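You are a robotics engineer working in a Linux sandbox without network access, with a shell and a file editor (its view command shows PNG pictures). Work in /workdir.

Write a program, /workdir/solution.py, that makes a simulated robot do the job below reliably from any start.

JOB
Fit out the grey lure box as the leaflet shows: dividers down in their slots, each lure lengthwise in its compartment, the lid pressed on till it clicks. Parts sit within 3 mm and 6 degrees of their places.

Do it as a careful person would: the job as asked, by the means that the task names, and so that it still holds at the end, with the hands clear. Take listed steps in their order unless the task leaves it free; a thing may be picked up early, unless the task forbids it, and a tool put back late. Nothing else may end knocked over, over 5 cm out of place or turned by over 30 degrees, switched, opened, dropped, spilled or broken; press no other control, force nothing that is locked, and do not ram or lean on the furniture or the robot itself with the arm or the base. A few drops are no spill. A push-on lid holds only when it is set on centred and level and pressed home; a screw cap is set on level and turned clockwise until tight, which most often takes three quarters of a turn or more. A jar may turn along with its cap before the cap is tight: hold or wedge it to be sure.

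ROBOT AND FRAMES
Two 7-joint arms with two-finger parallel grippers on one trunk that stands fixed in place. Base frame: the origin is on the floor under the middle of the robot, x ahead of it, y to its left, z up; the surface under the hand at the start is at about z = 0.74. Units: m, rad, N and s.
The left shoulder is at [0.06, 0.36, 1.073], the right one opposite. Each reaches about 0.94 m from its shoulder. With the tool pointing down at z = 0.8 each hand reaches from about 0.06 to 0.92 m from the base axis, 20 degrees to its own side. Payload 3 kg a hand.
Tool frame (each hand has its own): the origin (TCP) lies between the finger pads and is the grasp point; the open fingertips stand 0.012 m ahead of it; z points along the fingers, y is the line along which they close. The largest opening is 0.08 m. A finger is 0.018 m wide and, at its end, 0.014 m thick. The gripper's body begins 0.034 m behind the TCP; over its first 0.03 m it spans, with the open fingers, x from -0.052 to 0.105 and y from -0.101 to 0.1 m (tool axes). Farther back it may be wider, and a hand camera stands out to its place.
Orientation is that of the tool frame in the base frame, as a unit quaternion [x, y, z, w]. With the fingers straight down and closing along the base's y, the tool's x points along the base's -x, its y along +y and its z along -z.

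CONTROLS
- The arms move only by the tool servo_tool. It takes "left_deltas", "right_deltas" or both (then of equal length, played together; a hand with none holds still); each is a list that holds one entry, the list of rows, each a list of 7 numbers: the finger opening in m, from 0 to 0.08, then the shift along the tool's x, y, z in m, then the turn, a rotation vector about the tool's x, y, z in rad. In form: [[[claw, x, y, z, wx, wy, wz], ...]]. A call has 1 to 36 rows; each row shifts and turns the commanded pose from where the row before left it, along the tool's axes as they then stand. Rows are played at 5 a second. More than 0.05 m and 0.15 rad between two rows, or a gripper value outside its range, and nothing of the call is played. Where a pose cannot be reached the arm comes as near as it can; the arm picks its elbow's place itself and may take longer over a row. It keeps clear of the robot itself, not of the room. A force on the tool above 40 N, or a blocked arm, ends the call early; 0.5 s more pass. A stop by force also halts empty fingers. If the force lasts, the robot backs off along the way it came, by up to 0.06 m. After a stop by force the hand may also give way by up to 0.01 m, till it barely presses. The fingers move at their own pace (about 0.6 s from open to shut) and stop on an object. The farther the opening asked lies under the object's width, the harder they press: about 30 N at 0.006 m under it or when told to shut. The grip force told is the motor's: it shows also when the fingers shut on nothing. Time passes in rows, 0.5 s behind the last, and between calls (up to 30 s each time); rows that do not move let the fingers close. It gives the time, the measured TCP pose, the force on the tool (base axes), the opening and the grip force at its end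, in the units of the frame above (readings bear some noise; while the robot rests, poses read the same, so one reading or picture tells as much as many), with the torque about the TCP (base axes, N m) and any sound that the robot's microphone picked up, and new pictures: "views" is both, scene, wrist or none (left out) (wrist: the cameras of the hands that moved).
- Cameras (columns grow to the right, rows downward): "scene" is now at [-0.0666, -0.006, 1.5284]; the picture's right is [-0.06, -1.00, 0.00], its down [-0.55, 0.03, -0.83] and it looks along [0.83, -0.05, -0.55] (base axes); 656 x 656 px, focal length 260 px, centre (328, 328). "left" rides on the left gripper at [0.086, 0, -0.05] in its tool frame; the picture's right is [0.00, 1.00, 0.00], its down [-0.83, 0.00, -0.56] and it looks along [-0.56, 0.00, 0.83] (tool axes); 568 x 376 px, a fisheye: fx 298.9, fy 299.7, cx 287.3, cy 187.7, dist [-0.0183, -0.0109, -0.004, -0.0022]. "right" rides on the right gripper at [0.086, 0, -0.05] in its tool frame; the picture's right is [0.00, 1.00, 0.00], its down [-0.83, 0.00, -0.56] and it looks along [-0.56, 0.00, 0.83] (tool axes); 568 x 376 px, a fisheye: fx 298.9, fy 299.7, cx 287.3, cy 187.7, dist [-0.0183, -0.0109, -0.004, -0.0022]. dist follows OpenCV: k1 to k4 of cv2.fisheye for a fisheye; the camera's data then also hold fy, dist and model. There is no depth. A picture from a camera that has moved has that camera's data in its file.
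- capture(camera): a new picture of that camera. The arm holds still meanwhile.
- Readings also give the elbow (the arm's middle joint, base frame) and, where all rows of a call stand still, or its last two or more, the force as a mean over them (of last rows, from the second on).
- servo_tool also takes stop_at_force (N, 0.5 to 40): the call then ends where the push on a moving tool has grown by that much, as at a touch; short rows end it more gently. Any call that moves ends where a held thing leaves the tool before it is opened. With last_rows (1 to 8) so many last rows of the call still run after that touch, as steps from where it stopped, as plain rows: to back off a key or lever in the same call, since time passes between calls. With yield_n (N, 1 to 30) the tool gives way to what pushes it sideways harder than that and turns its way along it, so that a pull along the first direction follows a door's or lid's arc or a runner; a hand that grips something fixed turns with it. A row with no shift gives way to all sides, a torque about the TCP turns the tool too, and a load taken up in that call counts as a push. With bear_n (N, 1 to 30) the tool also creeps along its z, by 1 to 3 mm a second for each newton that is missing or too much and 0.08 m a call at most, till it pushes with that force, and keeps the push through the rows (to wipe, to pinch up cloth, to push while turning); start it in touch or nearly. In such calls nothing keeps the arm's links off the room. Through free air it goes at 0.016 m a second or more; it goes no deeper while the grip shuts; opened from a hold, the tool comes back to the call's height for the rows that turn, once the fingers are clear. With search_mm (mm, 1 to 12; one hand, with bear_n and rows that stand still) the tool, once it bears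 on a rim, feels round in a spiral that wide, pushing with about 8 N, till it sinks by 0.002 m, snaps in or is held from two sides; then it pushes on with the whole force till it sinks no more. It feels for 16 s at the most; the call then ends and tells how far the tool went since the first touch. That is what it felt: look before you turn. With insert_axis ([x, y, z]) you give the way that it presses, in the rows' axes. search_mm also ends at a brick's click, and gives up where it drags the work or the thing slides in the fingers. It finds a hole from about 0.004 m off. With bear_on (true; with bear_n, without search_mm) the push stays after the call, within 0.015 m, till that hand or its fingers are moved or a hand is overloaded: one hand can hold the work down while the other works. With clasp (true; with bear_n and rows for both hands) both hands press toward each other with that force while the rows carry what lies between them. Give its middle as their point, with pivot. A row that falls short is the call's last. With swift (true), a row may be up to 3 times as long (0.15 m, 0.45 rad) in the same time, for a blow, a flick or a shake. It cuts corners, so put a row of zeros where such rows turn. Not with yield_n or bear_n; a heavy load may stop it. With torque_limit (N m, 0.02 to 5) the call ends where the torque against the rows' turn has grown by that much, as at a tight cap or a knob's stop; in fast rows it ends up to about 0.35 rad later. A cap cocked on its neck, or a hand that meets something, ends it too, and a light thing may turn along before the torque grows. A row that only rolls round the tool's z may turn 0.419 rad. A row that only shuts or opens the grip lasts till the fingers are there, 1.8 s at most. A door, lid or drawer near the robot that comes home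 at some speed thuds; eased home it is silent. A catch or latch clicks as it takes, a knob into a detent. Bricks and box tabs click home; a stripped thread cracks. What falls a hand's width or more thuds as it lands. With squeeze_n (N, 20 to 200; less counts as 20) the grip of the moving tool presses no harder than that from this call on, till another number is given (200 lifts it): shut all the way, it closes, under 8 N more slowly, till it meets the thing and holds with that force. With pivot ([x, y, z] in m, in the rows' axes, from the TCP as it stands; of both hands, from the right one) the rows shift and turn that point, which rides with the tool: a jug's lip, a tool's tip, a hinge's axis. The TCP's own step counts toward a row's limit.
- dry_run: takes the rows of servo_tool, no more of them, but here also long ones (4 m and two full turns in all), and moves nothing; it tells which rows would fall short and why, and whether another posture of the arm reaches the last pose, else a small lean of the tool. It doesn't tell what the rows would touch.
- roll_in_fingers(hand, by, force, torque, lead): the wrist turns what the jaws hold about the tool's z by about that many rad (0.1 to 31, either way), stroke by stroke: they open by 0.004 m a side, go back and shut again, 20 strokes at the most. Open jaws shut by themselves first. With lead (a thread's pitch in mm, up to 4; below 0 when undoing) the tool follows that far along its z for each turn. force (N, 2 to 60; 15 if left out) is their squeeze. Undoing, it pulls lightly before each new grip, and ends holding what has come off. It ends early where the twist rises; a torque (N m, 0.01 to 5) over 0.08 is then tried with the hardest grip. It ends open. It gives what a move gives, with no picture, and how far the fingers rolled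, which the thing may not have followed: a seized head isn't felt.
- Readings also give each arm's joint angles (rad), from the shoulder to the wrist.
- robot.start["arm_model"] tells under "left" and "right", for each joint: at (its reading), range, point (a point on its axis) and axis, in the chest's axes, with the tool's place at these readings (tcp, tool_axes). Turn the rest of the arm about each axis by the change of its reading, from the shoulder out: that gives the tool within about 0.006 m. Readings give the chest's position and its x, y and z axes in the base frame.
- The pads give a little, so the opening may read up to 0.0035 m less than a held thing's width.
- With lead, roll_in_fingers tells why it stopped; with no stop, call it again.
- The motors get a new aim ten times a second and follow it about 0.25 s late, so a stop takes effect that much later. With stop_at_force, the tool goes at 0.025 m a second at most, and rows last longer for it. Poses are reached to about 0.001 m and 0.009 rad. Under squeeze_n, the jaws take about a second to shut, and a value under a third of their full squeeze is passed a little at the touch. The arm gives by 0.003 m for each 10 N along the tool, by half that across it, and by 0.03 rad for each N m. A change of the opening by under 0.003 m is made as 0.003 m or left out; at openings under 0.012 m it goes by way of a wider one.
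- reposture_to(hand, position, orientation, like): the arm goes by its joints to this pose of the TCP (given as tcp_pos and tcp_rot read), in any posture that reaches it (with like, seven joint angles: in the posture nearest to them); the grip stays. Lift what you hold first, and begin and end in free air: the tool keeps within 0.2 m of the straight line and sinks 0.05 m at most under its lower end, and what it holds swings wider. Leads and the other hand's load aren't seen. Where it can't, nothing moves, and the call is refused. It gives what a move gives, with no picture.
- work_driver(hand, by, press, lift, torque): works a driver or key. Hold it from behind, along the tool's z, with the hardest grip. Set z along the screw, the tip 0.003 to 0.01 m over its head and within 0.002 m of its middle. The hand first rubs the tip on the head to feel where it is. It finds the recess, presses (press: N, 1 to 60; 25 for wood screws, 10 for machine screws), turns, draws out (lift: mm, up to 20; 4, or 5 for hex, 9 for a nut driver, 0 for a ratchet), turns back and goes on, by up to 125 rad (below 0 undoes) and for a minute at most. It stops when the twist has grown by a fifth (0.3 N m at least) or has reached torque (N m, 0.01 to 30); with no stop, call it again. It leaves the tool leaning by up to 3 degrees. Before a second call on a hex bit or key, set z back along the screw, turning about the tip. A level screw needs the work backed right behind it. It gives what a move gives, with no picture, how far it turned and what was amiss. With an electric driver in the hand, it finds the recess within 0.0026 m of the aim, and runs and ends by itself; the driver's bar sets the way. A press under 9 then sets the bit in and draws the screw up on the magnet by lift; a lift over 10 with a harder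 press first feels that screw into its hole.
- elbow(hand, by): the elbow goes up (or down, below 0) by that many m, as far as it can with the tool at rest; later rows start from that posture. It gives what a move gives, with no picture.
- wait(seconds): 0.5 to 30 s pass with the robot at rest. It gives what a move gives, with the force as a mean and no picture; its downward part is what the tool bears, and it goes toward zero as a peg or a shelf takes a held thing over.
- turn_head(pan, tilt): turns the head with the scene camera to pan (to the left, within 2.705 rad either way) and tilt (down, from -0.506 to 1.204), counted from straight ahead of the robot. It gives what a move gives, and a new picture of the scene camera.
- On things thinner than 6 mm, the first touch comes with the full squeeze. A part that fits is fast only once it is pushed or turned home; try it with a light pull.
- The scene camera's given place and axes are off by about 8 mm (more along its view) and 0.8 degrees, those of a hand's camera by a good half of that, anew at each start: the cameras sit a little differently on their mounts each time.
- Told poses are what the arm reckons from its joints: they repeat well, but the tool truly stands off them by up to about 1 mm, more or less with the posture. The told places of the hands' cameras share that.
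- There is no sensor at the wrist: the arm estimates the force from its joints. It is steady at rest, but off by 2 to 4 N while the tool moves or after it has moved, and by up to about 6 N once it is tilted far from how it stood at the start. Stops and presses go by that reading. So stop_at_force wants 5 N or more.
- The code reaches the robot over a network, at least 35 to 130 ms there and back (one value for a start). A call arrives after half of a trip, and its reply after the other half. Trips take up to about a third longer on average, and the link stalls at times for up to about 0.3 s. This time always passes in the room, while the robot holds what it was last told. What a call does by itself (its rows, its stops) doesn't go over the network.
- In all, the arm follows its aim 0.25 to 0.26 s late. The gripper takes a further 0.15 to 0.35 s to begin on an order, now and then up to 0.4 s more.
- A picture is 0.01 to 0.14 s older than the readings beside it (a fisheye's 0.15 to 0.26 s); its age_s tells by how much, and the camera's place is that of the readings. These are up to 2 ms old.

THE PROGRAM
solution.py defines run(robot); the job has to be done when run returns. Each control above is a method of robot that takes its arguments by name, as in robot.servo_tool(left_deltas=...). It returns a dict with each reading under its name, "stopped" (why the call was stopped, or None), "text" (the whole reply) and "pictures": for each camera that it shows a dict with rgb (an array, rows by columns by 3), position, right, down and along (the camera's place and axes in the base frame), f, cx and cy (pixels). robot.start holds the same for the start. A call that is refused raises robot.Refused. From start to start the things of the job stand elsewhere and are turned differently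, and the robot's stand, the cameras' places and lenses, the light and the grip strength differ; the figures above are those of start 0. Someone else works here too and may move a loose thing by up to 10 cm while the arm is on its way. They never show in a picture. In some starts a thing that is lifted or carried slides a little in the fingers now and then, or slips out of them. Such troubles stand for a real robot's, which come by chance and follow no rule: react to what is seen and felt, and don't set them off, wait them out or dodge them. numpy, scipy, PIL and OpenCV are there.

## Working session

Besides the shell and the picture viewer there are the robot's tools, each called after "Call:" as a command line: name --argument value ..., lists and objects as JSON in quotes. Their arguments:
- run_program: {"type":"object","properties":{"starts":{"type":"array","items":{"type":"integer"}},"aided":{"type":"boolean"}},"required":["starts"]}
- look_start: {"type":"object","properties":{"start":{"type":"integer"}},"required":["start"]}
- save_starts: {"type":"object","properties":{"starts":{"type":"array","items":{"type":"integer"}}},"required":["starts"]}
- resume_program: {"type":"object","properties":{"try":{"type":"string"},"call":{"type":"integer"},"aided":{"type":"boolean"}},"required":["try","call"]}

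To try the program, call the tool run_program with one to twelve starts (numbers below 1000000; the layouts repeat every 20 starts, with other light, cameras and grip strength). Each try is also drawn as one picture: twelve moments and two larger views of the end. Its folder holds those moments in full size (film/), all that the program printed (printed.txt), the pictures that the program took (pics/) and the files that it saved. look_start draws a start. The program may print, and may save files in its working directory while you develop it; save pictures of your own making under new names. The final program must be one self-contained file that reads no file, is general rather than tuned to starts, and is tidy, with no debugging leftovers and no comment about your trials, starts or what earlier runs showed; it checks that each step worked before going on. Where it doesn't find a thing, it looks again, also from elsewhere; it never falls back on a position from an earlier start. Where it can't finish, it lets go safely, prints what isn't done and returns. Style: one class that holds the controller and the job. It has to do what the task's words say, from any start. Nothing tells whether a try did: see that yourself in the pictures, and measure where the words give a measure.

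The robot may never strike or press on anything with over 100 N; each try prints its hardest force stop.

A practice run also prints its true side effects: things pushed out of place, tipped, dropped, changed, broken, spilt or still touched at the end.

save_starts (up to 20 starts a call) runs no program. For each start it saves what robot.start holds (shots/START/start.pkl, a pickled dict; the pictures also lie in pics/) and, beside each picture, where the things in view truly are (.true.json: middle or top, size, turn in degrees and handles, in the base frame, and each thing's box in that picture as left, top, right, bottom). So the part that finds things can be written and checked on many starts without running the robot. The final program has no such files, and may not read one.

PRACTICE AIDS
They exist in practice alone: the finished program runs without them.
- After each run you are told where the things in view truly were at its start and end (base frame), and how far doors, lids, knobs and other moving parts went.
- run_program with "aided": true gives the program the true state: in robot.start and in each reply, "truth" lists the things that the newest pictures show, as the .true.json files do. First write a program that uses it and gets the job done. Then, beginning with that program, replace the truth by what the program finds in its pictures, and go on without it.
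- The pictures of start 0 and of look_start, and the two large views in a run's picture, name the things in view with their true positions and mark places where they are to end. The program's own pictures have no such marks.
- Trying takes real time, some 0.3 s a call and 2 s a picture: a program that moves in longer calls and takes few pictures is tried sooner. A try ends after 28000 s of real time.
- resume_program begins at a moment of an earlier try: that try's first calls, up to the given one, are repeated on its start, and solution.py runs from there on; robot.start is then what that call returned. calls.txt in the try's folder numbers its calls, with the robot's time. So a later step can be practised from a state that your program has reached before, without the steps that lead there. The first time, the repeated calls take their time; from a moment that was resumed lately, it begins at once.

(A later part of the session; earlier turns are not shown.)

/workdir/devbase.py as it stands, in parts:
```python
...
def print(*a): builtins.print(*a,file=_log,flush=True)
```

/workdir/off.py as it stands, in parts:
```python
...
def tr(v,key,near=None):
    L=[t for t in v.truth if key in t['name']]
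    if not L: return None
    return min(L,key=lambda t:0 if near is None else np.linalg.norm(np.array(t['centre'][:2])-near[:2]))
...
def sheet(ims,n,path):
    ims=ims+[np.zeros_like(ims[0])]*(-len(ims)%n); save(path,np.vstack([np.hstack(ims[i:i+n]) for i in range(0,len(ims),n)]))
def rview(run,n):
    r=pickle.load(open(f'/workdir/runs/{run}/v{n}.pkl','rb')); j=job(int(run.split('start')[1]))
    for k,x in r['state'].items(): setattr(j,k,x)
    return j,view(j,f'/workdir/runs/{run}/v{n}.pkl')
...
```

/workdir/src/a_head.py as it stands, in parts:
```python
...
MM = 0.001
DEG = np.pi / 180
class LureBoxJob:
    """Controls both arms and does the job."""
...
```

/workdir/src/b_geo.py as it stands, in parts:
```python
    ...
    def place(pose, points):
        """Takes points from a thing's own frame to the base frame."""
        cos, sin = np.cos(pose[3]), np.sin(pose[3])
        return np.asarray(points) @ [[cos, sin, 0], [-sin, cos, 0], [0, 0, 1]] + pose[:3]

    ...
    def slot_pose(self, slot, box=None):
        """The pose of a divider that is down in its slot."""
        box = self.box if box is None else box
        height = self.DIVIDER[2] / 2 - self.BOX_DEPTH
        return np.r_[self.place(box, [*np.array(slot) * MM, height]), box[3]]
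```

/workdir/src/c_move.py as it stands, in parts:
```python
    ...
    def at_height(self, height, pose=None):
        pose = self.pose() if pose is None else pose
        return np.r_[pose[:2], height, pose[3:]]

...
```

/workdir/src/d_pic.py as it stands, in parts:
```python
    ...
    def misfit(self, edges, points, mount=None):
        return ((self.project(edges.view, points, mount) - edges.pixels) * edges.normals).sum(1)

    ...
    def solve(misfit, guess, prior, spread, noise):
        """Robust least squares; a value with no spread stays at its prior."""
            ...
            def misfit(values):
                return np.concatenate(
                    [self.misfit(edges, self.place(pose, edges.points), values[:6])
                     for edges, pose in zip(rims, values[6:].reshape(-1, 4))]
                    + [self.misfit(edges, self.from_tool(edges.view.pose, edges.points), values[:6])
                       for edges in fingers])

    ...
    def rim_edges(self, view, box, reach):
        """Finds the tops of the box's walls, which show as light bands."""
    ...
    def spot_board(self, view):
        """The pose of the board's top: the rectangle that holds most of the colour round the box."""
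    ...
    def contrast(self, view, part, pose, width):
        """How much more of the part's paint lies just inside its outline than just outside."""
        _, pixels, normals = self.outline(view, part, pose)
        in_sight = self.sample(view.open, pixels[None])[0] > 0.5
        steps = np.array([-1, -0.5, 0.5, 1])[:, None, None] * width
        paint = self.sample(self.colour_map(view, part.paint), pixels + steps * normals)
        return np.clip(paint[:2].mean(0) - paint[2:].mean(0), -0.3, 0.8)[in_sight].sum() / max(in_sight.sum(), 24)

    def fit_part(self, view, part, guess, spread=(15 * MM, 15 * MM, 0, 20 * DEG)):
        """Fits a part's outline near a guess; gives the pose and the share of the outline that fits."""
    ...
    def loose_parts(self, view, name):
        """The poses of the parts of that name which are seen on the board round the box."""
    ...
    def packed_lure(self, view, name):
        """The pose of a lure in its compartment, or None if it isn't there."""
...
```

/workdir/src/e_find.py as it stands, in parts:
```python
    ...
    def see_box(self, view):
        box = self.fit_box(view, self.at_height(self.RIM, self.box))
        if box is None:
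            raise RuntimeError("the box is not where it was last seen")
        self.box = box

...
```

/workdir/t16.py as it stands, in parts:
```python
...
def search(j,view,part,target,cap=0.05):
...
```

View /workdir/v/o.png

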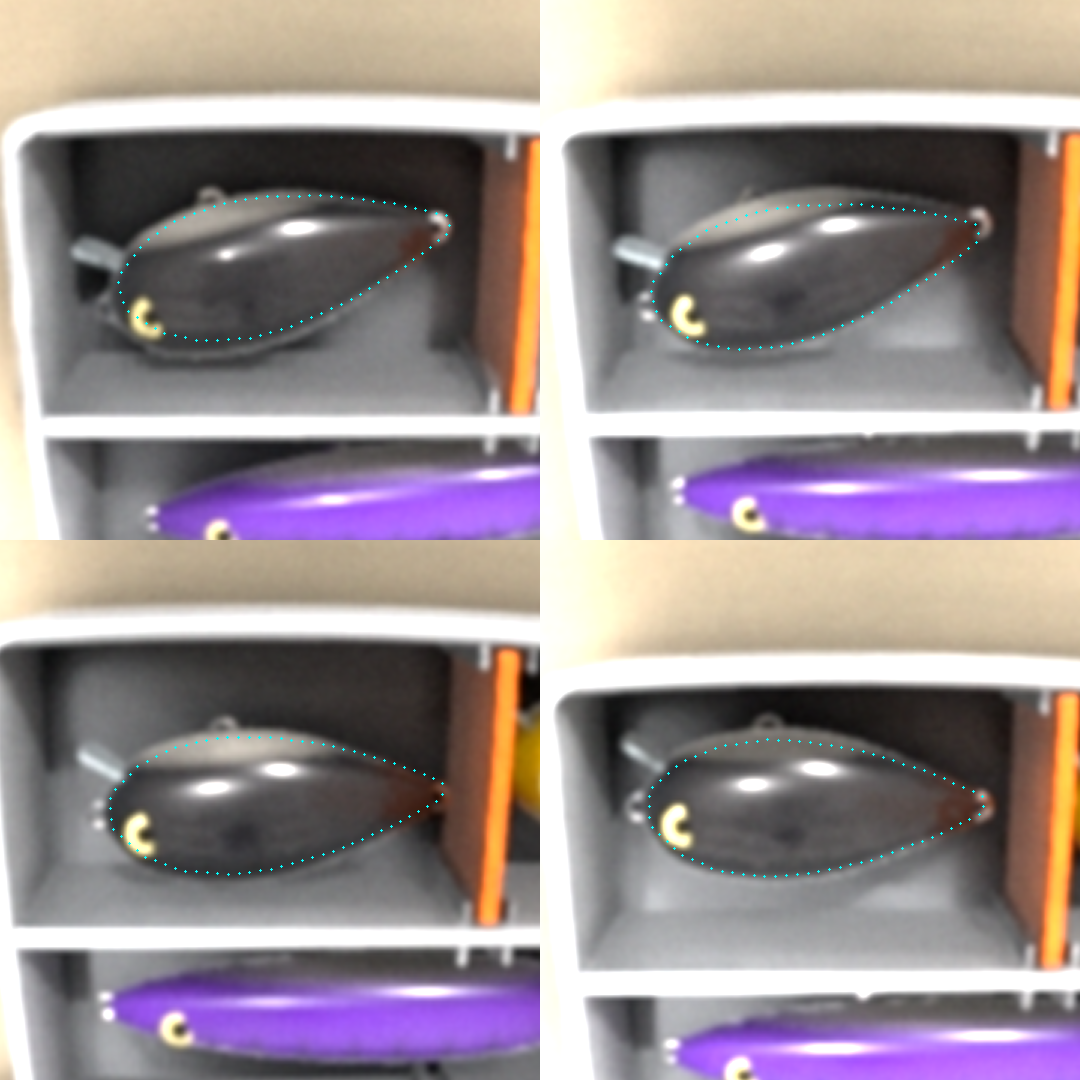

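Call:
run_program --starts '[1,5,6,10,11,13]' --aided true

```text
start 1: the program ran to its end; ended at 444 s after 322 calls; force stops 0; side effects: none; picture: runs/025_start1/film.png
truly, at the start (base frame, m): orange divider middle [0.558, -0.015, 0.771], turned -90.0 degrees; orange divider middle [0.558, -0.057, 0.771], turned -90.0 degrees; orange divider middle [0.558, -0.099, 0.771], turned -90.0 degrees; orange divider middle [0.558, -0.141, 0.771], turned -90.0 degrees; green minnow lure middle [0.68, -0.045, 0.762], turned -75.0 degrees; blue minnow lure middle [0.755, 0.21, 0.762], turned -75.0 degrees; pink popper lure middle [0.625, -0.045, 0.763], turned -88.0 degrees; purple pencil lure middle [0.755, 0.08, 0.762], turned -74.0 degrees; red crankbait lure middle [0.625, -0.155, 0.763], turned -80.0 degrees; yellow crankbait lure middle [0.775, 0.32, 0.763], turned -80.0 degrees; black crankbait lure middle [0.735, -0.045, 0.763], turned -80.0 degrees; clear lid middle [0.605, 0.495, 0.767], turned 104.0 degrees; grey lure box middle [0.625, 0.15, 0.771], turned -90.0 degrees; lure packing board middle [0.67, 0.15, 0.753], turned -90.0 degrees
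truly, at the end (base frame, m): orange divider middle [0.669, 0.15, 0.772], turned -90.0 degrees; orange divider middle [0.625, 0.15, 0.772], turned -90.0 degrees; orange divider middle [0.581, 0.115, 0.772], turned -90.0 degrees; orange divider middle [0.581, 0.185, 0.772], turned -90.0 degrees; green minnow lure middle [0.67, 0.203, 0.766], turned -76.0 degrees; blue minnow lure middle [0.67, 0.099, 0.766], turned -75.0 degrees; pink popper lure middle [0.625, 0.204, 0.767], turned -90.0 degrees; purple pencil lure middle [0.626, 0.1, 0.766], turned -75.0 degrees; red crankbait lure middle [0.582, 0.221, 0.767], turned -80.0 degrees; yellow crankbait lure middle [0.58, 0.151, 0.767], turned -80.0 degrees; black crankbait lure middle [0.58, 0.079, 0.767], turned -86.0 degrees; clear lid middle [0.625, 0.15, 0.794], turned 90.0 degrees
The box is fitted out.

start 5: the program ran to its end; ended at 443 s after 357 calls; force stops 0; side effects: none; picture: runs/025_start5/film.png
truly, at the start (base frame, m): orange divider middle [0.408, -0.015, 0.771], turned -90.0 degrees; orange divider middle [0.408, -0.057, 0.771], turned -90.0 degrees; orange divider middle [0.408, -0.099, 0.771], turned -90.0 degrees; orange divider middle [0.408, -0.141, 0.771], turned -90.0 degrees; green minnow lure middle [0.53, -0.045, 0.762], turned -73.0 degrees; blue minnow lure middle [0.605, 0.21, 0.762], turned -73.0 degrees; pink popper lure middle [0.475, -0.045, 0.763], turned -88.0 degrees; purple pencil lure middle [0.605, 0.08, 0.762], turned -73.0 degrees; red crankbait lure middle [0.475, -0.155, 0.763], turned -79.0 degrees; yellow crankbait lure middle [0.625, 0.32, 0.763], turned -79.0 degrees; black crankbait lure middle [0.585, -0.045, 0.763], turned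 -79.0 degrees; clear lid middle [0.435, 0.463, 0.767], turned 114.0 degrees; grey lure box middle [0.475, 0.15, 0.771], turned -90.0 degrees; lure packing board middle [0.52, 0.15, 0.753], turned -90.0 degrees; lure box leaflet middle [0.8, 0.119, 0.873], turned -85.0 degrees
truly, at the end (base frame, m): orange divider middle [0.474, 0.149, 0.772], turned -90.0 degrees; orange divider middle [0.43, 0.185, 0.772], turned -90.0 degrees; orange divider middle [0.43, 0.114, 0.772], turned -90.0 degrees; orange divider middle [0.518, 0.15, 0.772], turned -90.0 degrees; green minnow lure middle [0.519, 0.203, 0.766], turned -75.0 degrees; blue minnow lure middle [0.52, 0.098, 0.766], turned -75.0 degrees; pink popper lure middle [0.474, 0.204, 0.769], turned -1.0 degrees; purple pencil lure middle [0.475, 0.099, 0.766], turned -74.0 degrees; red crankbait lure middle [0.431, 0.22, 0.767], turned -80.0 degrees; yellow crankbait lure middle [0.431, 0.149, 0.767], turned -80.0 degrees; black crankbait lure middle [0.43, 0.079, 0.767], turned -83.0 degrees; clear lid middle [0.475, 0.15, 0.794], turned 90.0 degrees; grey lure box middle [0.475, 0.15, 0.771], turned -90.0 degrees
Trouble: the purple left the fingers
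Trouble: the box is not where it was last seen
Trouble: the pink left the fingers
The box is fitted out.

start 6: the program ran to its end; ended at 441 s after 347 calls; force stops 0; side effects: none; picture: runs/025_start6/film.png
truly, at the start (base frame, m): orange divider middle [0.408, -0.165, 0.771], turned -90.0 degrees; orange divider middle [0.408, -0.207, 0.771], turned -90.0 degrees; orange divider middle [0.408, -0.249, 0.771], turned -90.0 degrees; orange divider middle [0.408, -0.291, 0.771], turned -90.0 degrees; green minnow lure middle [0.53, -0.195, 0.762], turned -76.0 degrees; blue minnow lure middle [0.605, 0.06, 0.762], turned -76.0 degrees; pink popper lure middle [0.475, -0.195, 0.763], turned -88.0 degrees; purple pencil lure middle [0.605, -0.07, 0.762], turned -76.0 degrees; red crankbait lure middle [0.475, -0.305, 0.763], turned -81.0 degrees; yellow crankbait lure middle [0.625, 0.17, 0.763], turned -81.0 degrees; black crankbait lure middle [0.585, -0.195, 0.763], turned -81.0 degrees; clear lid middle [0.48, 0.252, 0.767], turned -90.0 degrees; lure box leaflet middle [0.795, 0.017, 0.873], turned -88.0 degrees; lure packing board middle [0.52, 0.0, 0.753], turned -90.0 degrees; grey lure box middle [0.475, 0.0, 0.771], turned -90.0 degrees
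truly, at the end (base frame, m): orange divider middle [0.519, -0.001, 0.772], turned -90.0 degrees; orange divider middle [0.431, -0.036, 0.772], turned -90.0 degrees; orange divider middle [0.431, 0.035, 0.772], turned -90.0 degrees; orange divider middle [0.475, 0.0, 0.772], turned -90.0 degrees; green minnow lure middle [0.52, 0.052, 0.766], turned -74.0 degrees; blue minnow lure middle [0.519, -0.052, 0.766], turned -74.0 degrees; pink popper lure middle [0.475, 0.054, 0.767], turned -88.0 degrees; purple pencil lure middle [0.474, -0.052, 0.767], turned -180.0 degrees; red crankbait lure middle [0.431, 0.071, 0.767], turned -79.0 degrees; yellow crankbait lure middle [0.431, 0.001, 0.767], turned -78.0 degrees; black crankbait lure middle [0.43, -0.071, 0.767], turned -82.0 degrees; clear lid middle [0.475, 0.0, 0.794], turned -90.0 degrees
Trouble: the box is not where it was last seen
Trouble: the purple lure is not seen in its compartment
The box is fitted out.

start 10: the program ran to its end; ended at 392 s after 305 calls; force stops 0; side effects: none; picture: runs/025_start10/film.png
truly, at the start (base frame, m): orange divider middle [0.358, -0.065, 0.771], turned -90.0 degrees; orange divider middle [0.358, -0.107, 0.771], turned -90.0 degrees; orange divider middle [0.358, -0.149, 0.771], turned -90.0 degrees; orange divider middle [0.358, -0.191, 0.771], turned -90.0 degrees; green minnow lure middle [0.48, -0.095, 0.762], turned -75.0 degrees; blue minnow lure middle [0.555, 0.16, 0.762], turned -75.0 degrees; pink popper lure middle [0.425, -0.095, 0.763], turned -88.0 degrees; purple pencil lure middle [0.555, 0.03, 0.762], turned -74.0 degrees; red crankbait lure middle [0.425, -0.205, 0.763], turned -80.0 degrees; yellow crankbait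 lure middle [0.575, 0.27, 0.763], turned -80.0 degrees; black crankbait lure middle [0.535, -0.095, 0.763], turned -80.0 degrees; clear lid middle [0.406, 0.331, 0.767], turned 171.0 degrees; grey lure box middle [0.425, 0.1, 0.771], turned -90.0 degrees; lure packing board middle [0.47, 0.1, 0.753], turned -90.0 degrees; lure box leaflet middle [0.744, 0.047, 0.873], turned -92.0 degrees
truly, at the end (base frame, m): orange divider middle [0.38, 0.065, 0.772], turned -90.0 degrees; orange divider middle [0.379, 0.135, 0.772], turned -90.0 degrees; orange divider middle [0.423, 0.1, 0.772], turned -90.0 degrees; orange divider middle [0.468, 0.1, 0.772], turned -90.0 degrees; green minnow lure middle [0.468, 0.154, 0.766], turned -73.0 degrees; blue minnow lure middle [0.469, 0.048, 0.766], turned -73.0 degrees; pink popper lure middle [0.423, 0.153, 0.767], turned -89.0 degrees; purple pencil lure middle [0.424, 0.048, 0.766], turned -73.0 degrees; red crankbait lure middle [0.379, 0.17, 0.767], turned -80.0 degrees; yellow crankbait lure middle [0.379, 0.1, 0.767], turned -79.0 degrees; black crankbait lure middle [0.38, 0.031, 0.767], turned -79.0 degrees; clear lid middle [0.424, 0.1, 0.794], turned 90.0 degrees
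The box is fitted out.

start 11: the program ran to its end; ended at 247 s after 185 calls; force stops 0; side effects: none; picture: runs/025_start11/film.png
truly, at the start (base frame, m): orange divider middle [0.558, -0.065, 0.771], turned -90.0 degrees; orange divider middle [0.558, -0.107, 0.771], turned -90.0 degrees; orange divider middle [0.558, -0.149, 0.771], turned -90.0 degrees; orange divider middle [0.558, -0.191, 0.771], turned -90.0 degrees; green minnow lure middle [0.68, -0.095, 0.762], turned -71.0 degrees; blue minnow lure middle [0.755, 0.16, 0.762], turned -71.0 degrees; pink popper lure middle [0.625, -0.095, 0.763], turned -87.0 degrees; purple pencil lure middle [0.755, 0.03, 0.762], turned -70.0 degrees; red crankbait lure middle [0.625, -0.205, 0.763], turned -78.0 degrees; yellow crankbait lure middle [0.775, 0.27, 0.763], turned -78.0 degrees; black crankbait lure middle [0.735, -0.095, 0.763], turned -78.0 degrees; clear lid middle [0.555, 0.401, 0.765], turned -86.0 degrees; grey lure box middle [0.625, 0.1, 0.771], turned -90.0 degrees; lure packing board middle [0.67, 0.1, 0.753], turned -90.0 degrees
truly, at the end (base frame, m): orange divider middle [0.669, 0.101, 0.772], turned -90.0 degrees; orange divider middle [0.625, 0.101, 0.772], turned -90.0 degrees; orange divider middle [0.58, 0.066, 0.772], turned -90.0 degrees; orange divider middle [0.581, 0.136, 0.772], turned -90.0 degrees; green minnow lure middle [0.68, -0.095, 0.762], turned -69.0 degrees; blue minnow lure middle [0.67, 0.05, 0.766], turned -92.0 degrees; pink popper lure middle [0.625, -0.095, 0.763], turned -87.0 degrees; purple pencil lure middle [0.627, 0.053, 0.766], turned -98.0 degrees; red crankbait lure middle [0.625, -0.205, 0.763], turned -76.0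 degrees; yellow crankbait lure middle [0.775, 0.27, 0.763], turned -76.0 degrees; black crankbait lure middle [0.735, -0.095, 0.763], turned -76.0 degrees; clear lid middle [0.555, 0.401, 0.765], turned -86.0 degrees
Trouble: there is no room to grip the black lure
Trouble: there is no room to grip the black lure
Trouble: there is no room to grip the black lure
Trouble: there is no room to grip the black lure
Trouble: there is no room to grip the black lure
Trouble: there is no room to grip the black lure
Trouble: there is no room to grip the black lure
Trouble: there is no room to grip the black lure
Trouble: there is no room to grip the black lure
Trouble: there is no room to grip the black lure
Not done: black lure, green lure, pink lure, red lure, yellow lure, centring the purple lure, centring the blue lure, centring the black lure, centring the green lure, centring the pink lure, centring the red lure, centring the yellow lure, lid

start 13: the program ran to its end; ended at 430 s after 337 calls; force stops 0; side effects: none; picture: runs/025_start13/film.png
truly, at the start (base frame, m): orange divider middle [0.408, -0.165, 0.771], turned -90.0 degrees; orange divider middle [0.408, -0.207, 0.771], turned -90.0 degrees; orange divider middle [0.408, -0.249, 0.771], turned -90.0 degrees; orange divider middle [0.408, -0.291, 0.771], turned -90.0 degrees; green minnow lure middle [0.53, -0.195, 0.762], turned -75.0 degrees; blue minnow lure middle [0.605, 0.06, 0.762], turned -75.0 degrees; pink popper lure middle [0.475, -0.195, 0.763], turned -88.0 degrees; purple pencil lure middle [0.605, -0.07, 0.762], turned -75.0 degrees; red crankbait lure middle [0.475, -0.305, 0.763], turned -80.0 degrees; yellow crankbait lure middle [0.625, 0.17, 0.763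], turned -80.0 degrees; black crankbait lure middle [0.585, -0.195, 0.763], turned -80.0 degrees; clear lid middle [0.461, 0.323, 0.767], turned -87.0 degrees; grey lure box middle [0.475, 0.0, 0.771], turned -90.0 degrees; lure packing board middle [0.52, 0.0, 0.753], turned -90.0 degrees; lure box leaflet middle [0.803, 0.056, 0.873], turned -94.0 degrees
truly, at the end (base frame, m): orange divider middle [0.519, 0.002, 0.772], turned -90.0 degrees; orange divider middle [0.431, -0.033, 0.772], turned -90.0 degrees; orange divider middle [0.431, 0.037, 0.772], turned -90.0 degrees; orange divider middle [0.475, 0.002, 0.772], turned -90.0 degrees; green minnow lure middle [0.52, 0.055, 0.766], turned -75.0 degrees; blue minnow lure middle [0.52, -0.049, 0.766], turned -76.0 degrees; pink popper lure middle [0.475, 0.057, 0.767], turned -89.0 degrees; purple pencil lure middle [0.475, -0.049, 0.766], turned -75.0 degrees; red crankbait lure middle [0.43, 0.073, 0.767], turned -80.0 degrees; yellow crankbait lure middle [0.431, 0.003, 0.767], turned -80.0 degrees; black crankbait lure middle [0.432, -0.068, 0.767], turned -81.0 degrees; clear lid middle [0.475, 0.002, 0.794], turned -90.0 degrees
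Trouble: the box is not where it was last seen
The box is fitted out.
```

```bash
cd /workdir && for s in 5 6 13; do echo == $s; grep -n -B7 -A14 '^! ' runs/025_start$s/log.txt | cut -c1-175 | grep -v 'find_box\|let_go'; done; echo; grep -m1 -B3 -A3 '^! ' runs/025_start11/log.txt | cut -c1-175
```

```text
== 5
55- < divider_is_down  = True 
56-< set_divider  = True 
57-> pack_lure (purple) t 96.9 left
58- - find (purple) = [130.8 -69.6 762.5 -89.8] 
59- - pick_up (purple, [130.8 -69.6 762.5 -89.8]) = [130.1 -70.  762.5 -89.8] gap 0.0186
60- - seat_in_hand (v30, purple, [ 4.2 -0.1  4.6  0. ]) = ([ 4.  -0.2  4.6  0. ], 0.7152) TRUE est-true [ 0.4 -1.3 -0.5] rel.box [129. -70.] yaw 176.0 tilt 90 z [0.754, 0.771]
61- * play stopped in row 4 (left hand): the held thing left the tool; the commanded pose is now the measured one [] [ 111.3 -166.4  815.1  -89.7    0.1    0.1] 0.0
62:! pack_lure the purple left the fingers
66-> pack_lure (purple) t 114.4 left
67- - find (purple) = [ 122.5 -107.8  762.5  -89.3] 
68- - pick_up (purple, [ 122.5 -107.8  762.5  -89.3]) = [ 121.6 -108.   762.5  -89.3] gap 0.0186
69- - seat_in_hand (v35, purple, [5.1 0.3 4.2 0. ]) = ([ 4.3 -0.2  4.2  0. ], 0.6642) TRUE est-true [-0.4 -2.3  0.5] rel.box [ 121. -108.] yaw 175.0 tilt 90 z [0.754, 0.771]
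70- ! see_box the box is not where it was last seen
71:! pack_lure the box is not where it was last seen
73- - lower (0.7667, 8) = False at [ 121.  -113.6  767.   -89.3   -0.6   -0.5] F [1.7, 1.8, -0.2] 
76-> pack_lure (purple) t 143.7 left
77- - find (purple) = [ 120.2 -107.9  762.5  -89.2] 
78- - pick_up (purple, [ 120.2 -107.9  762.5  -89.2]) = [ 120.2 -108.5  762.5  -89.1] gap 0.0186
79- - seat_in_hand (v40, purple, [5.1 0.6 4.2 0. ]) = ([ 4.7 -0.2  4.2  0. ], 0.6552) TRUE est-true [-0.1 -1.6  0.5] rel.box [ 119. -109.] yaw -177.0 tilt 90 z [0.754, 0.771]
80- - see_box (v41) = None [474.5 151.  789.2] yaw 0.12 TRUE est-true [-0.5  1.   1.2] rel.b
81- - seat_in_hand (v41, purple, [ 4.7 -0.2  4.2  0. ]) = ([ 7.4 -0.2  4.2  0. ], 0.5447) TRUE est-true [0.2 0.7 2.4] rel.box [ -2. -53.] yaw -95.0 tilt 88 z [0.799, 0.819]
82- - see_box (v42) = None [474.4 150.1 788.3] yaw 0.07 TRUE est-true [-0.6  0.1  0.3] rel.b
83- - packed_lure (v42, purple) = [ -3.  -55.6 766.8 -83.3] err [-3.1 -2.6  0.   6.6] TRUE est-true [-0.6 -1.5  0.8] rel.box [ -3. -54.] yaw -41.0 tilt 90 z [0.758, 0.775]
84-< pack_lure  = True 
85-> pack_lure (blue) t 166.4 left
--
110- - packed_lure (v57, green) = [ 42.6  45.  766.5 -91.6] err [-1.9 -8.  -0.  -1.6] TRUE est-true [-1.2 -0.9  0.5] rel.box [43. 45.] yaw -22.0 tilt 90 z [0.758, 0.774]
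111-< pack_lure  = True 
112-> pack_lure (pink) t 230.0 left
113- - find (pink) = [   0.7 -194.9  763.5  -89.6] 
114- - pick_up (pink, [   0.7 -194.9  763.5  -89.6]) = [   0.2 -195.4  763.5  -89.4] gap 0.0205
115- - seat_in_hand (v60, pink, [10.  -0.1  3.9 -0. ]) = ([10.2 -0.1  3.9 -0. ], 0.5298) TRUE est-true [-0.5 -1.1  0.5] rel.box [   0. -195.] yaw 179.0 tilt 90 z [0.754, 0.773
116- * play stopped in row 3 (left hand): the held thing left the tool; the commanded pose is now the measured one [] [   0.2 -205.1  814.6  -89.     0.2   -0.1] 0.0
117:! pack_lure the pink left the fingers
121-> pack_lure (pink) t 246.5 left
122- - find (pink) = [  -4.7 -198.5  763.5  -86.4] 
123- - pick_up (pink, [  -4.7 -198.5  763.5  -86.4]) = [  -5.8 -195.   763.5  -87.7] gap 0.0211
124- - seat_in_hand (v65, pink, [10.3  0.5  3.1  0. ]) = ([ 8.2 -1.7  3.1  0. ], 0.3699) TRUE est-true [-1.5 -0.5 -1.5] rel.box [  -7. -197.] yaw 2.0 tilt 90 z [0.751, 0.779]
125- - see_box (v66) = None [473.8 149.7 789.6] yaw 0.16 TRUE est-true [-1.2 -0.3  1.6] rel.b
126- - seat_in_hand (v66, pink, [ 8.2 -1.7  3.1  0. ]) = ([ 9.  -1.6  3.1  0. ], 0.4703) TRUE est-true [-1.8  0.1 -1.6] rel.box [-2. 51.] yaw -1.0 tilt 90 z [0.799, 0.828]
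127- - see_box (v67) = None [474.5 148.8 788.9] yaw 0.15 TRUE est-true [-0.5 -1.2  0.9] rel.b
128- - packed_lure (v67, pink) = [  1.7  47.6 768.4 -90.2] err [ 1.9 -5.4  0.  -0.4] TRUE est-true [-0.8 -1.6 -0.6] rel.box [ 2. 48.] yaw 0.0 tilt 90 z [0.755, 0.783]
129-< pack_lure  = True 
130-> pack_lure (red) t 273.0 left
131- - find (red) = [   0.7 -305.   763.   -91. ] 
== 6
88- - packed_lure (v49, green) = [ 39.9  46.  766.5 -89.1] err [-4.4 -7.1  0.   0.7] TRUE est-true [-1.3 -1.1  0.5] rel.box [40. 46.] yaw -6.0 tilt 90 z [0.758, 0.774]
89-< pack_lure  = True 
90-> pack_lure (pink) t 194.7 right
91- - find (pink) = [   0.1 -194.3  763.5  -89.9] 
92- - pick_up (pink, [   0.1 -194.3  763.5  -89.9]) = [  -0.  -193.8  763.5  -89.4] gap 0.0204
93- - seat_in_hand (v52, pink, [  -10.8     0.7     3.9 -3141.6]) = ([  -10.5     0.2     3.9 -3141.6], 0.64) TRUE est-true [-0.9 -0.3  0.5] rel.box [   0. -195.] yaw -7.0 til
94- ! see_box the box is not where it was last seen
95:! pack_lure the box is not where it was last seen
97- - lower (0.7674, 8) = True at [   2.  -203.8  767.8   90.8   -0.1   -0.1] F [0.0, -0.9, 2.2] 
100-> pack_lure (pink) t 225.4 right
101- - find (pink) = [   1.3 -194.8  763.5  -89.4] 
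102- - pick_up (pink, [   1.3 -194.8  763.5  -89.4]) = [   1.3 -195.2  763.5  -89.4] gap 0.0204
103- - seat_in_hand (v57, pink, [  -10.3     0.2     3.5 -3141.6]) = ([  -11.4     0.3     3.5 -3141.6], 0.6322) TRUE est-true [-0.9 -0.2  0.5] rel.box [   1. -194.] yaw -172.
104- - see_box (v58) = None [474.6  -0.3 789.1] yaw 0.32 TRUE est-true [-0.4 -0.3  1.1] rel.b
105- - seat_in_hand (v58, pink, [  -11.4     0.3     3.5 -3141.6]) = ([  -10.7     0.4     3.5 -3141.6], 0.6378) TRUE est-true [-1.3 -1.2  0. ] rel.box [ 0. 55.] yaw 173.0 til
106- - see_box (v59) = None [474.3  -0.9 788.3] yaw 0.08 TRUE est-true [-0.7 -0.9  0.3] rel.b
107- - packed_lure (v59, pink) = [  0.2  53.1 767.8 -89. ] err [ 0.3  0.1 -0.   1. ] TRUE est-true [-1.5 -1.8  0.8] rel.box [ 1. 54.] yaw -96.0 tilt 90 z [0.758, 0.777]
108-< pack_lure  = True 
109-> pack_lure (red) t 250.7 right
--
130- - seat_in_hand (v69, yellow, [ 4.2 -1.1  4.3 -0. ]) = ([ 5.  -1.2  4.3 -0. ], 0.5291) TRUE est-true [-1.3 -0.1 -0.6] rel.box [-44.  -1.] yaw 96.0 tilt 90 z [0.802, 0.82]
131- - see_box (v70) = None [475.   -0.2 788.3] yaw 0.08 TRUE est-true [ 0.  -0.2  0.3] rel.b
132- - packed_lure (v70, yellow) = [-43.8  -3.5 767.3 -92.8] err [ 0.7 -3.4 -0.  -2.9] TRUE est-true [ 0.2 -1.7  0.3] rel.box [-44.  -2.] yaw -92.0 tilt 90 z [0.758, 0.776]
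133-< pack_lure  = True 
134-> centre_lure (purple) t 316.2 left
135- - see_box (v71) = None [473.8   0.4 788.4] yaw 0.14 TRUE est-true [-1.2  0.4  0.4] rel.b
136- - packed_lure (v71, purple) = None 
137:! centre_lure the purple lure is not seen in its compartment
141-> centre_lure (purple) t 320.8 left
142- - see_box (v73) = None [474.3   0.1 787.8] yaw 0.16 TRUE est-true [-0.7  0.1 -0.2] rel.b
143- - packed_lure (v73, purple) = [  6.  -48.6 766.3 -93.6] err [ 5.9  4.4  0.  -3.8] TRUE est-true [ 0.3 -0.5 -0.7] rel.box [  5. -48.] yaw 177.0 tilt 90 z [0.758, 0.777]
144- > drag (purple, [  6.  -48.6 766.3 -93.6], [  0.1 -53.  766.3 -89.8]) t 323.0 left
145-  - lower (0.7818, 5, 0.003) = True at [  3.6 -50.7 789.1  -1.7  -0.1   0. ] F [1.5, 0.8, 2.2] 
146-< centre_lure  = False 
147-> centre_lure (purple) t 331.7 left
148- - see_box (v74) = None [474.2   0.1 788.3] yaw 0.19 TRUE est-true [-0.8  0.1  0.3] rel.b
149- - packed_lure (v74, purple) = [ -0.5 -53.8 766.8 -89.6] err [-0.7 -0.8  0.   0.2] TRUE est-true [-0.3 -1.7 -0.2] rel.box [ -1. -52.] yaw -180.0 tilt 90 z [0.758, 0.777]
150-< centre_lure  = True 
151-> centre_lure (blue) t 332.8 left
== 13
95- - packed_lure (v57, green) = [ 43.4  46.2 766.5 -90.1] err [-0.3 -7.5  0.  -1. ] TRUE est-true [-0.9 -1.5  0.5] rel.box [44. 46.] yaw 94.0 tilt 90 z [0.758, 0.774]
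96-< pack_lure  = True 
97-> pack_lure (pink) t 210.8 right
98- - find (pink) = [   0.  -196.2  763.5  -89.2] 
99- - pick_up (pink, [   0.  -196.2  763.5  -89.2]) = [  -0.7 -196.1  763.5  -89.2] gap 0.0202
100- - seat_in_hand (v60, pink, [  -10.1     0.3     3.6 -3141.6]) = ([  -11.3     0.5     3.6 -3141.6], 0.5574) TRUE est-true [-1.1  0.4 -0.5] rel.box [   0. -197.] yaw 179.0
101- ! see_box the box is not where it was last seen
102:! pack_lure the box is not where it was last seen
104- - lower (0.7671, 8) = False at [   0.7 -205.6  767.1   90.6    0.    -0.2] F [-0.4, -1.3, 0.5] 
107-> pack_lure (pink) t 242.2 right
108- - find (pink) = [   1.3 -198.1  763.5  -89.3] 
109- - pick_up (pink, [   1.3 -198.1  763.5  -89.3]) = [   1.3 -196.8  763.5  -89.2] gap 0.0202
110- - seat_in_hand (v65, pink, [  -10.3     0.1     3.2 -3141.6]) = ([  -10.5     0.4     3.2 -3141.6], 0.5503) TRUE est-true [-1.2 -0.1 -0.5] rel.box [   1. -196.] yaw -142.
111- - see_box (v66) = None [475.6  -0.8 790.1] yaw 0.83 TRUE est-true [ 0.6 -2.8  2.1] rel.b
112- - seat_in_hand (v66, pink, [  -10.5     0.4     3.2 -3141.6]) = ([  -10.      0.5     3.2 -3141.6], 0.5213) TRUE est-true [-0.7 -0.5 -0.1] rel.box [-1. 54.] yaw -150.0 ti
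113- - see_box (v67) = None [475.1   0.8 788.4] yaw 0.88 TRUE est-true [ 0.1 -1.2  0.4] rel.b
114- - packed_lure (v67, pink) = [ -0.8  46.7 767.9 -89.3] err [ 0.  -6.3 -0.  -0.2] TRUE est-true [-0.7 -2.5  0.9] rel.box [ 0. 48.] yaw -96.0 tilt 90 z [0.758, 0.777]
115-< pack_lure  = True 
116-> pack_lure (red) t 267.6 right

 > make_room (black, [ 111.3 -198.   763.   -88.8]) t 181.0 right
  - freeing_push (black, [ 111.3 -198.   763.   -88.8]) = None 
 ! make_room there is no room to grip the black lure
! pack_lure there is no room to grip the black lure
> let_go () t 181.0 right
> find_box () t 183.0 right
< find_box  = v45 
```

```bash
cd /workdir && cat > t27.py <<'E'
from off import *
ims=[]
for run,n in (('025_start5',36),('025_start6',53),('025_start13',61),('025_start6',71),('025_start11',5),('025_start5',67)):
    j,v=rview(run,n); im=np.clip(v.rgb,0,255).astype(np.uint8)
    box=j.box; guess=j.at_height(j.RIM,j.box); box=guess
    for reach in (14,6,3,2):
        e=j.rim_edges(v,box,reach); box=j.solve(lambda p:j.misfit(e,j.place(p,e.points)),box,guess,[.01,.01,.002,5*DEG],reach/5)
    good=np.abs(j.misfit(e,j.place(box,e.points)))<1
    print(run,n,(box-guess)*[1e3,1e3,1e3,57],good.sum(),e.tried,good[np.abs(e.points[:,1])==j.RIM_Y].sum(),[round(float(j.contrast(v,j.parts['divider'],j.slot_pose(s,box),8)),2) for s in j.SLOTS])
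    for p,g in zip(e.pixels,good): cv2.circle(im,(int(p[0]),int(p[1])),2,(0,255,0) if g else (255,0,0),-1)
    ims.append(im)
sheet(ims,2,'v/o.png')
j,v=rview('025_start11',45); print({k:np.round(np.r_[(p[:2]-j.box[:2])*1000,np.degrees(p[3])]) for k,p in j.seen.items()}); print(tr(v,'clear'))
j,v=rview('025_start11',5); j.board=j.spot_board(v); j.parts['lid'].least_fit=0.3
for p in j.loose_parts(v,'lid'): print((p[:2]-j.box[:2])*1000,j.fit_part(v,j.parts['lid'],p)[1])
for n in range(6,45):
    j,v=rview('025_start11',n)
    if 'lid' in j.seen: print(n,(j.seen['lid'][:2]-j.box[:2])*1000,end=';')
E
python3 t27.py | cut -c1-900
```

```text
025_start5 36 [-0.08 -9.81  1.28  0.24] 26 36 1 [-0.01, 0.0, 0.0, 0.0]
025_start6 53 [ 0.66 -4.5   1.44  0.05] 24 34 1 [-0.07, 0.17, -0.2, -0.19]
025_start13 61 [  1.34 -15.78   1.98  -0.12] 26 35 1 [0.0, -0.06, 0.0, 0.0]
025_start6 71 [-1.21  0.62  0.37  0.06] 71 71 23 [0.41, 0.61, 0.41, 0.32]
025_start11 5 [-1.7   0.57 -0.82  0.  ] 80 80 24 [0.0, 0.0, 0.0, 0.0]
025_start5 67 [ 0.7  -0.91  0.92 -0.01] 71 71 23 [0.36, 0.3, 0.42, 0.33]
{'lid': array([ 190., -221.,   89.]), 'purple': array([  1., -53., -90.]), 'blue': array([ 45., -53., -90.]), 'black': array([ 111., -198.,  -89.]), 'green': array([  55., -198.,  -90.]), 'pink': array([   2., -198.,  -89.]), 'red': array([   3., -308.,  -88.]), 'yellow': array([151., 170., -92.]), 'divider': array([ -67., -167.,   -1.])}
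{'name': 'clear lid', 'centre': [0.555, 0.401, 0.765], 'size': [0.222, 0.141, 0.026], 'yaw': -86.0, 'tilt': 5, 'foot_top_z': [0.743, 0.788]}
[-70.09 303.88] 0.9060052928111347
6 [-70.09 302.55];7 [ 190.13 -218.97];8 [ 190.13 -218.97];9 [ 189.64 -220.66];10 [ 190.35 -220.42];11 [ 190.18 -219.78];12 [ 190.   -220.18];13 [ 190.   -220.18];14 [ 190.   -220.18];15 [ 190.05 -215.9 ];16 [ 190.05 -215.9 ];17 [ 190.05 -215.9 ];18 [ 189.57 -219.34];19 [ 189.57 -219.34];20 [ 190.34 -218.57];21 [ 189.82 -217.88];22 [ 189.82 -217.88];23 [ 189.82 -217.88];24 [ 189.82 -217.88];25 [ 190.5  -219.03];26 [ 190.07 -219.11];27 [ 190.73 -219.83];28 [ 190.73 -219.83];29 [ 190.73 -219.83];30 [ 191.22 -219.03];31 [ 190.96 -220.06];32 [ 191.07 -219.96];33 [ 190.54 -219.81];34 [ 190.56 -220.6 ];35 [ 190.56 -220.6 ];36 [ 190.56 -220.6 ];37 [ 190.56 -220.6 ];38 [ 189.02 -221.82];39 [ 190.75 -220.84];40 [ 190.75 -220.84];41 [ 190.75 -220.84];42 [ 190.75 -220.84];43 [ 189.53 -222.08];44 [ 190.45 -221.44];
```

View /workdir/v/o.png

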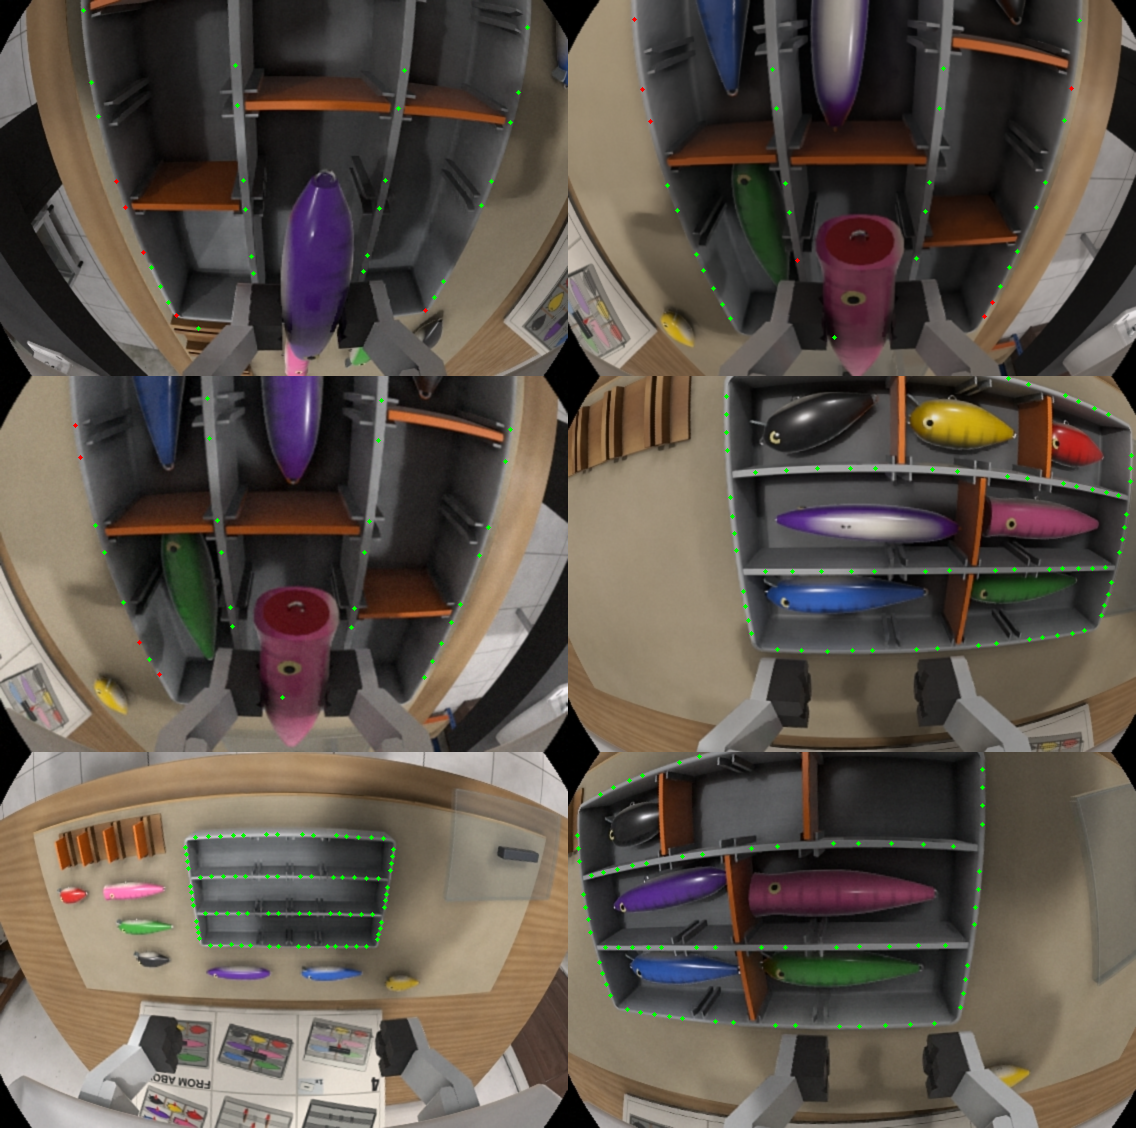

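```bash
cd /workdir && cat > stats.py <<'E'
import re,sys,glob,numpy as np,collections
np.set_printoptions(precision=1,suppress=True,linewidth=200)
L=collections.defaultdict(list);B=collections.defaultdict(list)
arr=lambda s:np.array(s.split(),float)
for f in sorted(sum([glob.glob(f'runs/{r}_start*/log.txt') for r in sys.argv[1:]],[])):
    hand=None;step=None;be=None;way=None
    for l in open(f):
        m=re.match(r'> (\w+) .* (left|right)$',l)
        if m: step=m[1]
        m=re.search(r'see_box.*est-true \[(.*?)\]',l)
        if m: be=arr(m[1])
        m=re.search(r'seat_in_hand.*?\[(.*?)\]',l)
        if m: way='R' if abs(arr(m[1])[3])>1000 else 'L'
        m=re.search(r'packed_lure \(v\d+, (\w+)\).*err \[(.*?)\] TRUE est-true \[(.*?)\].*z \[(.*?), (.*?)\]',l)
        if m:
            e=arr(m[2]);e[3]=(e[3]+180)%360-180
            B[m[1]].append((arr(m[3])-be)[:2])
            if step=='pack_lure': L[m[1],way].append(np.r_[e[[0,1,3]],(float(m[5])-float(m[4]))*1000])
for k in sorted(L): a=np.array(L[k]); print('land',k,len(a),a.mean(0),a.std(0),'h',a[:,3])
for k in sorted(B): a=np.array(B[k]); print('bias',k,len(a),a.mean(0),a.std(0),a.min(0),a.max(0))
E
python3 stats.py 024 025
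```

```text
land ('black', 'L') 2 [  0.2  -2.9 -13.   18. ] [ 0.7  6.8 17.   0. ] h [18. 18.]
land ('black', 'R') 4 [ 1.4 -0.5 12.  18. ] [3.1 3.2 8.5 0. ] h [18. 18. 18. 18.]
land ('blue', 'L') 7 [-0.4 -5.3  1.1 16. ] [1.2 3.  2.4 0. ] h [16. 16. 16. 16. 16. 16. 16.]
land ('green', 'L') 3 [-0.9 -6.2 -1.3 16. ] [0.8 2.1 0.9 0. ] h [16. 16. 16.]
land ('green', 'R') 3 [-1.8 -7.4 -0.1 16. ] [1.9 0.2 0.7 0. ] h [16. 16. 16.]
land ('pink', 'L') 3 [ 0.8 -4.2  0.9 22. ] [0.9 1.  1.  4.2] h [19. 19. 28.]
land ('pink', 'R') 3 [-0.6 -3.4 -1.9 19. ] [1.  2.6 3.3 0. ] h [19. 19. 19.]
land ('purple', 'L') 6 [ 0.7 -1.2  1.4 17.3] [2.8 3.6 3.4 0.7] h [17. 17. 17. 17. 17. 19.]
land ('purple', 'R') 1 [ 0.6  1.6  5.4 17. ] [0. 0. 0. 0.] h [17.]
land ('red', 'L') 3 [-3.5 -2.  -0.4 18. ] [1.1 2.  8.6 0. ] h [18. 18. 18.]
land ('red', 'R') 3 [ 1.4 -1.9 -4.4 18. ] [2.  0.9 5.4 0. ] h [18. 18. 18.]
land ('yellow', 'L') 6 [-0.9 -2.4  1.2 18. ] [1.1 1.8 2.6 0. ] h [18. 18. 18. 18. 18. 18.]
bias black 22 [-0.4 -1.2] [3.1 2.4] [-13.9 -10.3] [3.2 1.2]
bias blue 19 [ 0.4 -1.6] [0.3 0.4] [-0.1 -2.2] [ 0.9 -0.9]
bias green 18 [-0.1 -0.2] [0.2 0.4] [-0.6 -0.7] [0.3 0.6]
bias pink 17 [-0.3 -1.1] [0.4 0.6] [-0.9 -2.1] [ 0.8 -0.3]
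bias purple 19 [-0.  -2.1] [0.5 0.8] [-0.9 -3.5] [ 1.  -0.6]
bias red 17 [-0.7 -0.5] [0.4 0.8] [-1.1 -2.2] [0.1 0.7]
bias yellow 20 [-0.4 -0.9] [0.2 0.7] [-0.8 -1.7] [0.2 0.6]
```

```bash
cd /workdir && cat > t28.py <<'E'
from off import *
import re,collections
V=[]
for f in sorted(glob.glob('runs/02[45]_start*/log.txt')):
    for l in open(f):
        m=re.search(r'packed_lure \(v(\d+), (\w+)\)',l)
        if m: V.append((f.split('/')[1],int(m[1]),m[2]))
for RY in (107.6,107.0):
    LureBoxJob.RIM_Y=RY*MM; E=collections.defaultdict(list)
    for run,n,name in V:
        j,v=rview(run,n); j.see_box(v); b=np.array(tr(v,'grey')['centre']); p=j.packed_lure(v,name); t=tr(v,name)
        if p is None or t is None: continue
        E[name].append(np.r_[j.box[:3]-b-[0,0,.017],(p[:3]-t['centre'])[:2],(p[:3]-j.box[:3]-t['centre']+b)[:2]]*1000)
    print(RY)
    for k in j.LURES: a=np.array(E[k]); print('  ',k,a.mean(0),a.std(0)[5:])
E
python3 t28.py
```

```text
107.6
   purple [-0.65  0.34  0.67 -0.66 -1.72 -0.01 -2.07] [0.46 0.76]
   blue [-1.03  0.37  0.59 -0.65 -1.2   0.37 -1.57] [0.27 0.38]
   black [-0.49  0.45  0.61 -0.42 -0.07  0.07 -0.52] [0.72 1.07]
   green [-0.85 -0.99  0.49 -0.94 -1.21 -0.09 -0.23] [0.25 0.37]
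   pink [-0.46 -0.81  0.62 -0.78 -1.91 -0.32 -1.09] [0.42 0.59]
   red [ 0.08 -0.9   0.66 -0.56 -1.37 -0.64 -0.47] [0.36 0.78]
   yellow [-0.14 -0.15  0.64 -0.5  -1.05 -0.37 -0.9 ] [0.26 0.69]
107.0
   purple [-0.83  0.04  1.15 -0.84 -1.81 -0.02 -1.85] [0.41 0.75]
   blue [-1.07  0.02  1.03 -0.77 -1.25  0.3  -1.27] [0.27 0.39]
   black [-0.46 -0.17  0.56 -0.57 -0.29 -0.11 -0.12] [0.61 0.82]
   green [-0.9  -0.63  0.93 -1.05 -1.27 -0.15 -0.64] [0.25 0.36]
   pink [-0.58 -0.43  0.98 -0.87 -1.8  -0.29 -1.36] [0.4  0.55]
   red [ 0.08 -0.3   0.67 -0.55 -1.37 -0.63 -1.07] [0.35 0.75]
   yellow [-0.49 -0.16  1.24 -0.7  -1.01 -0.21 -0.85] [0.27 0.62]
```

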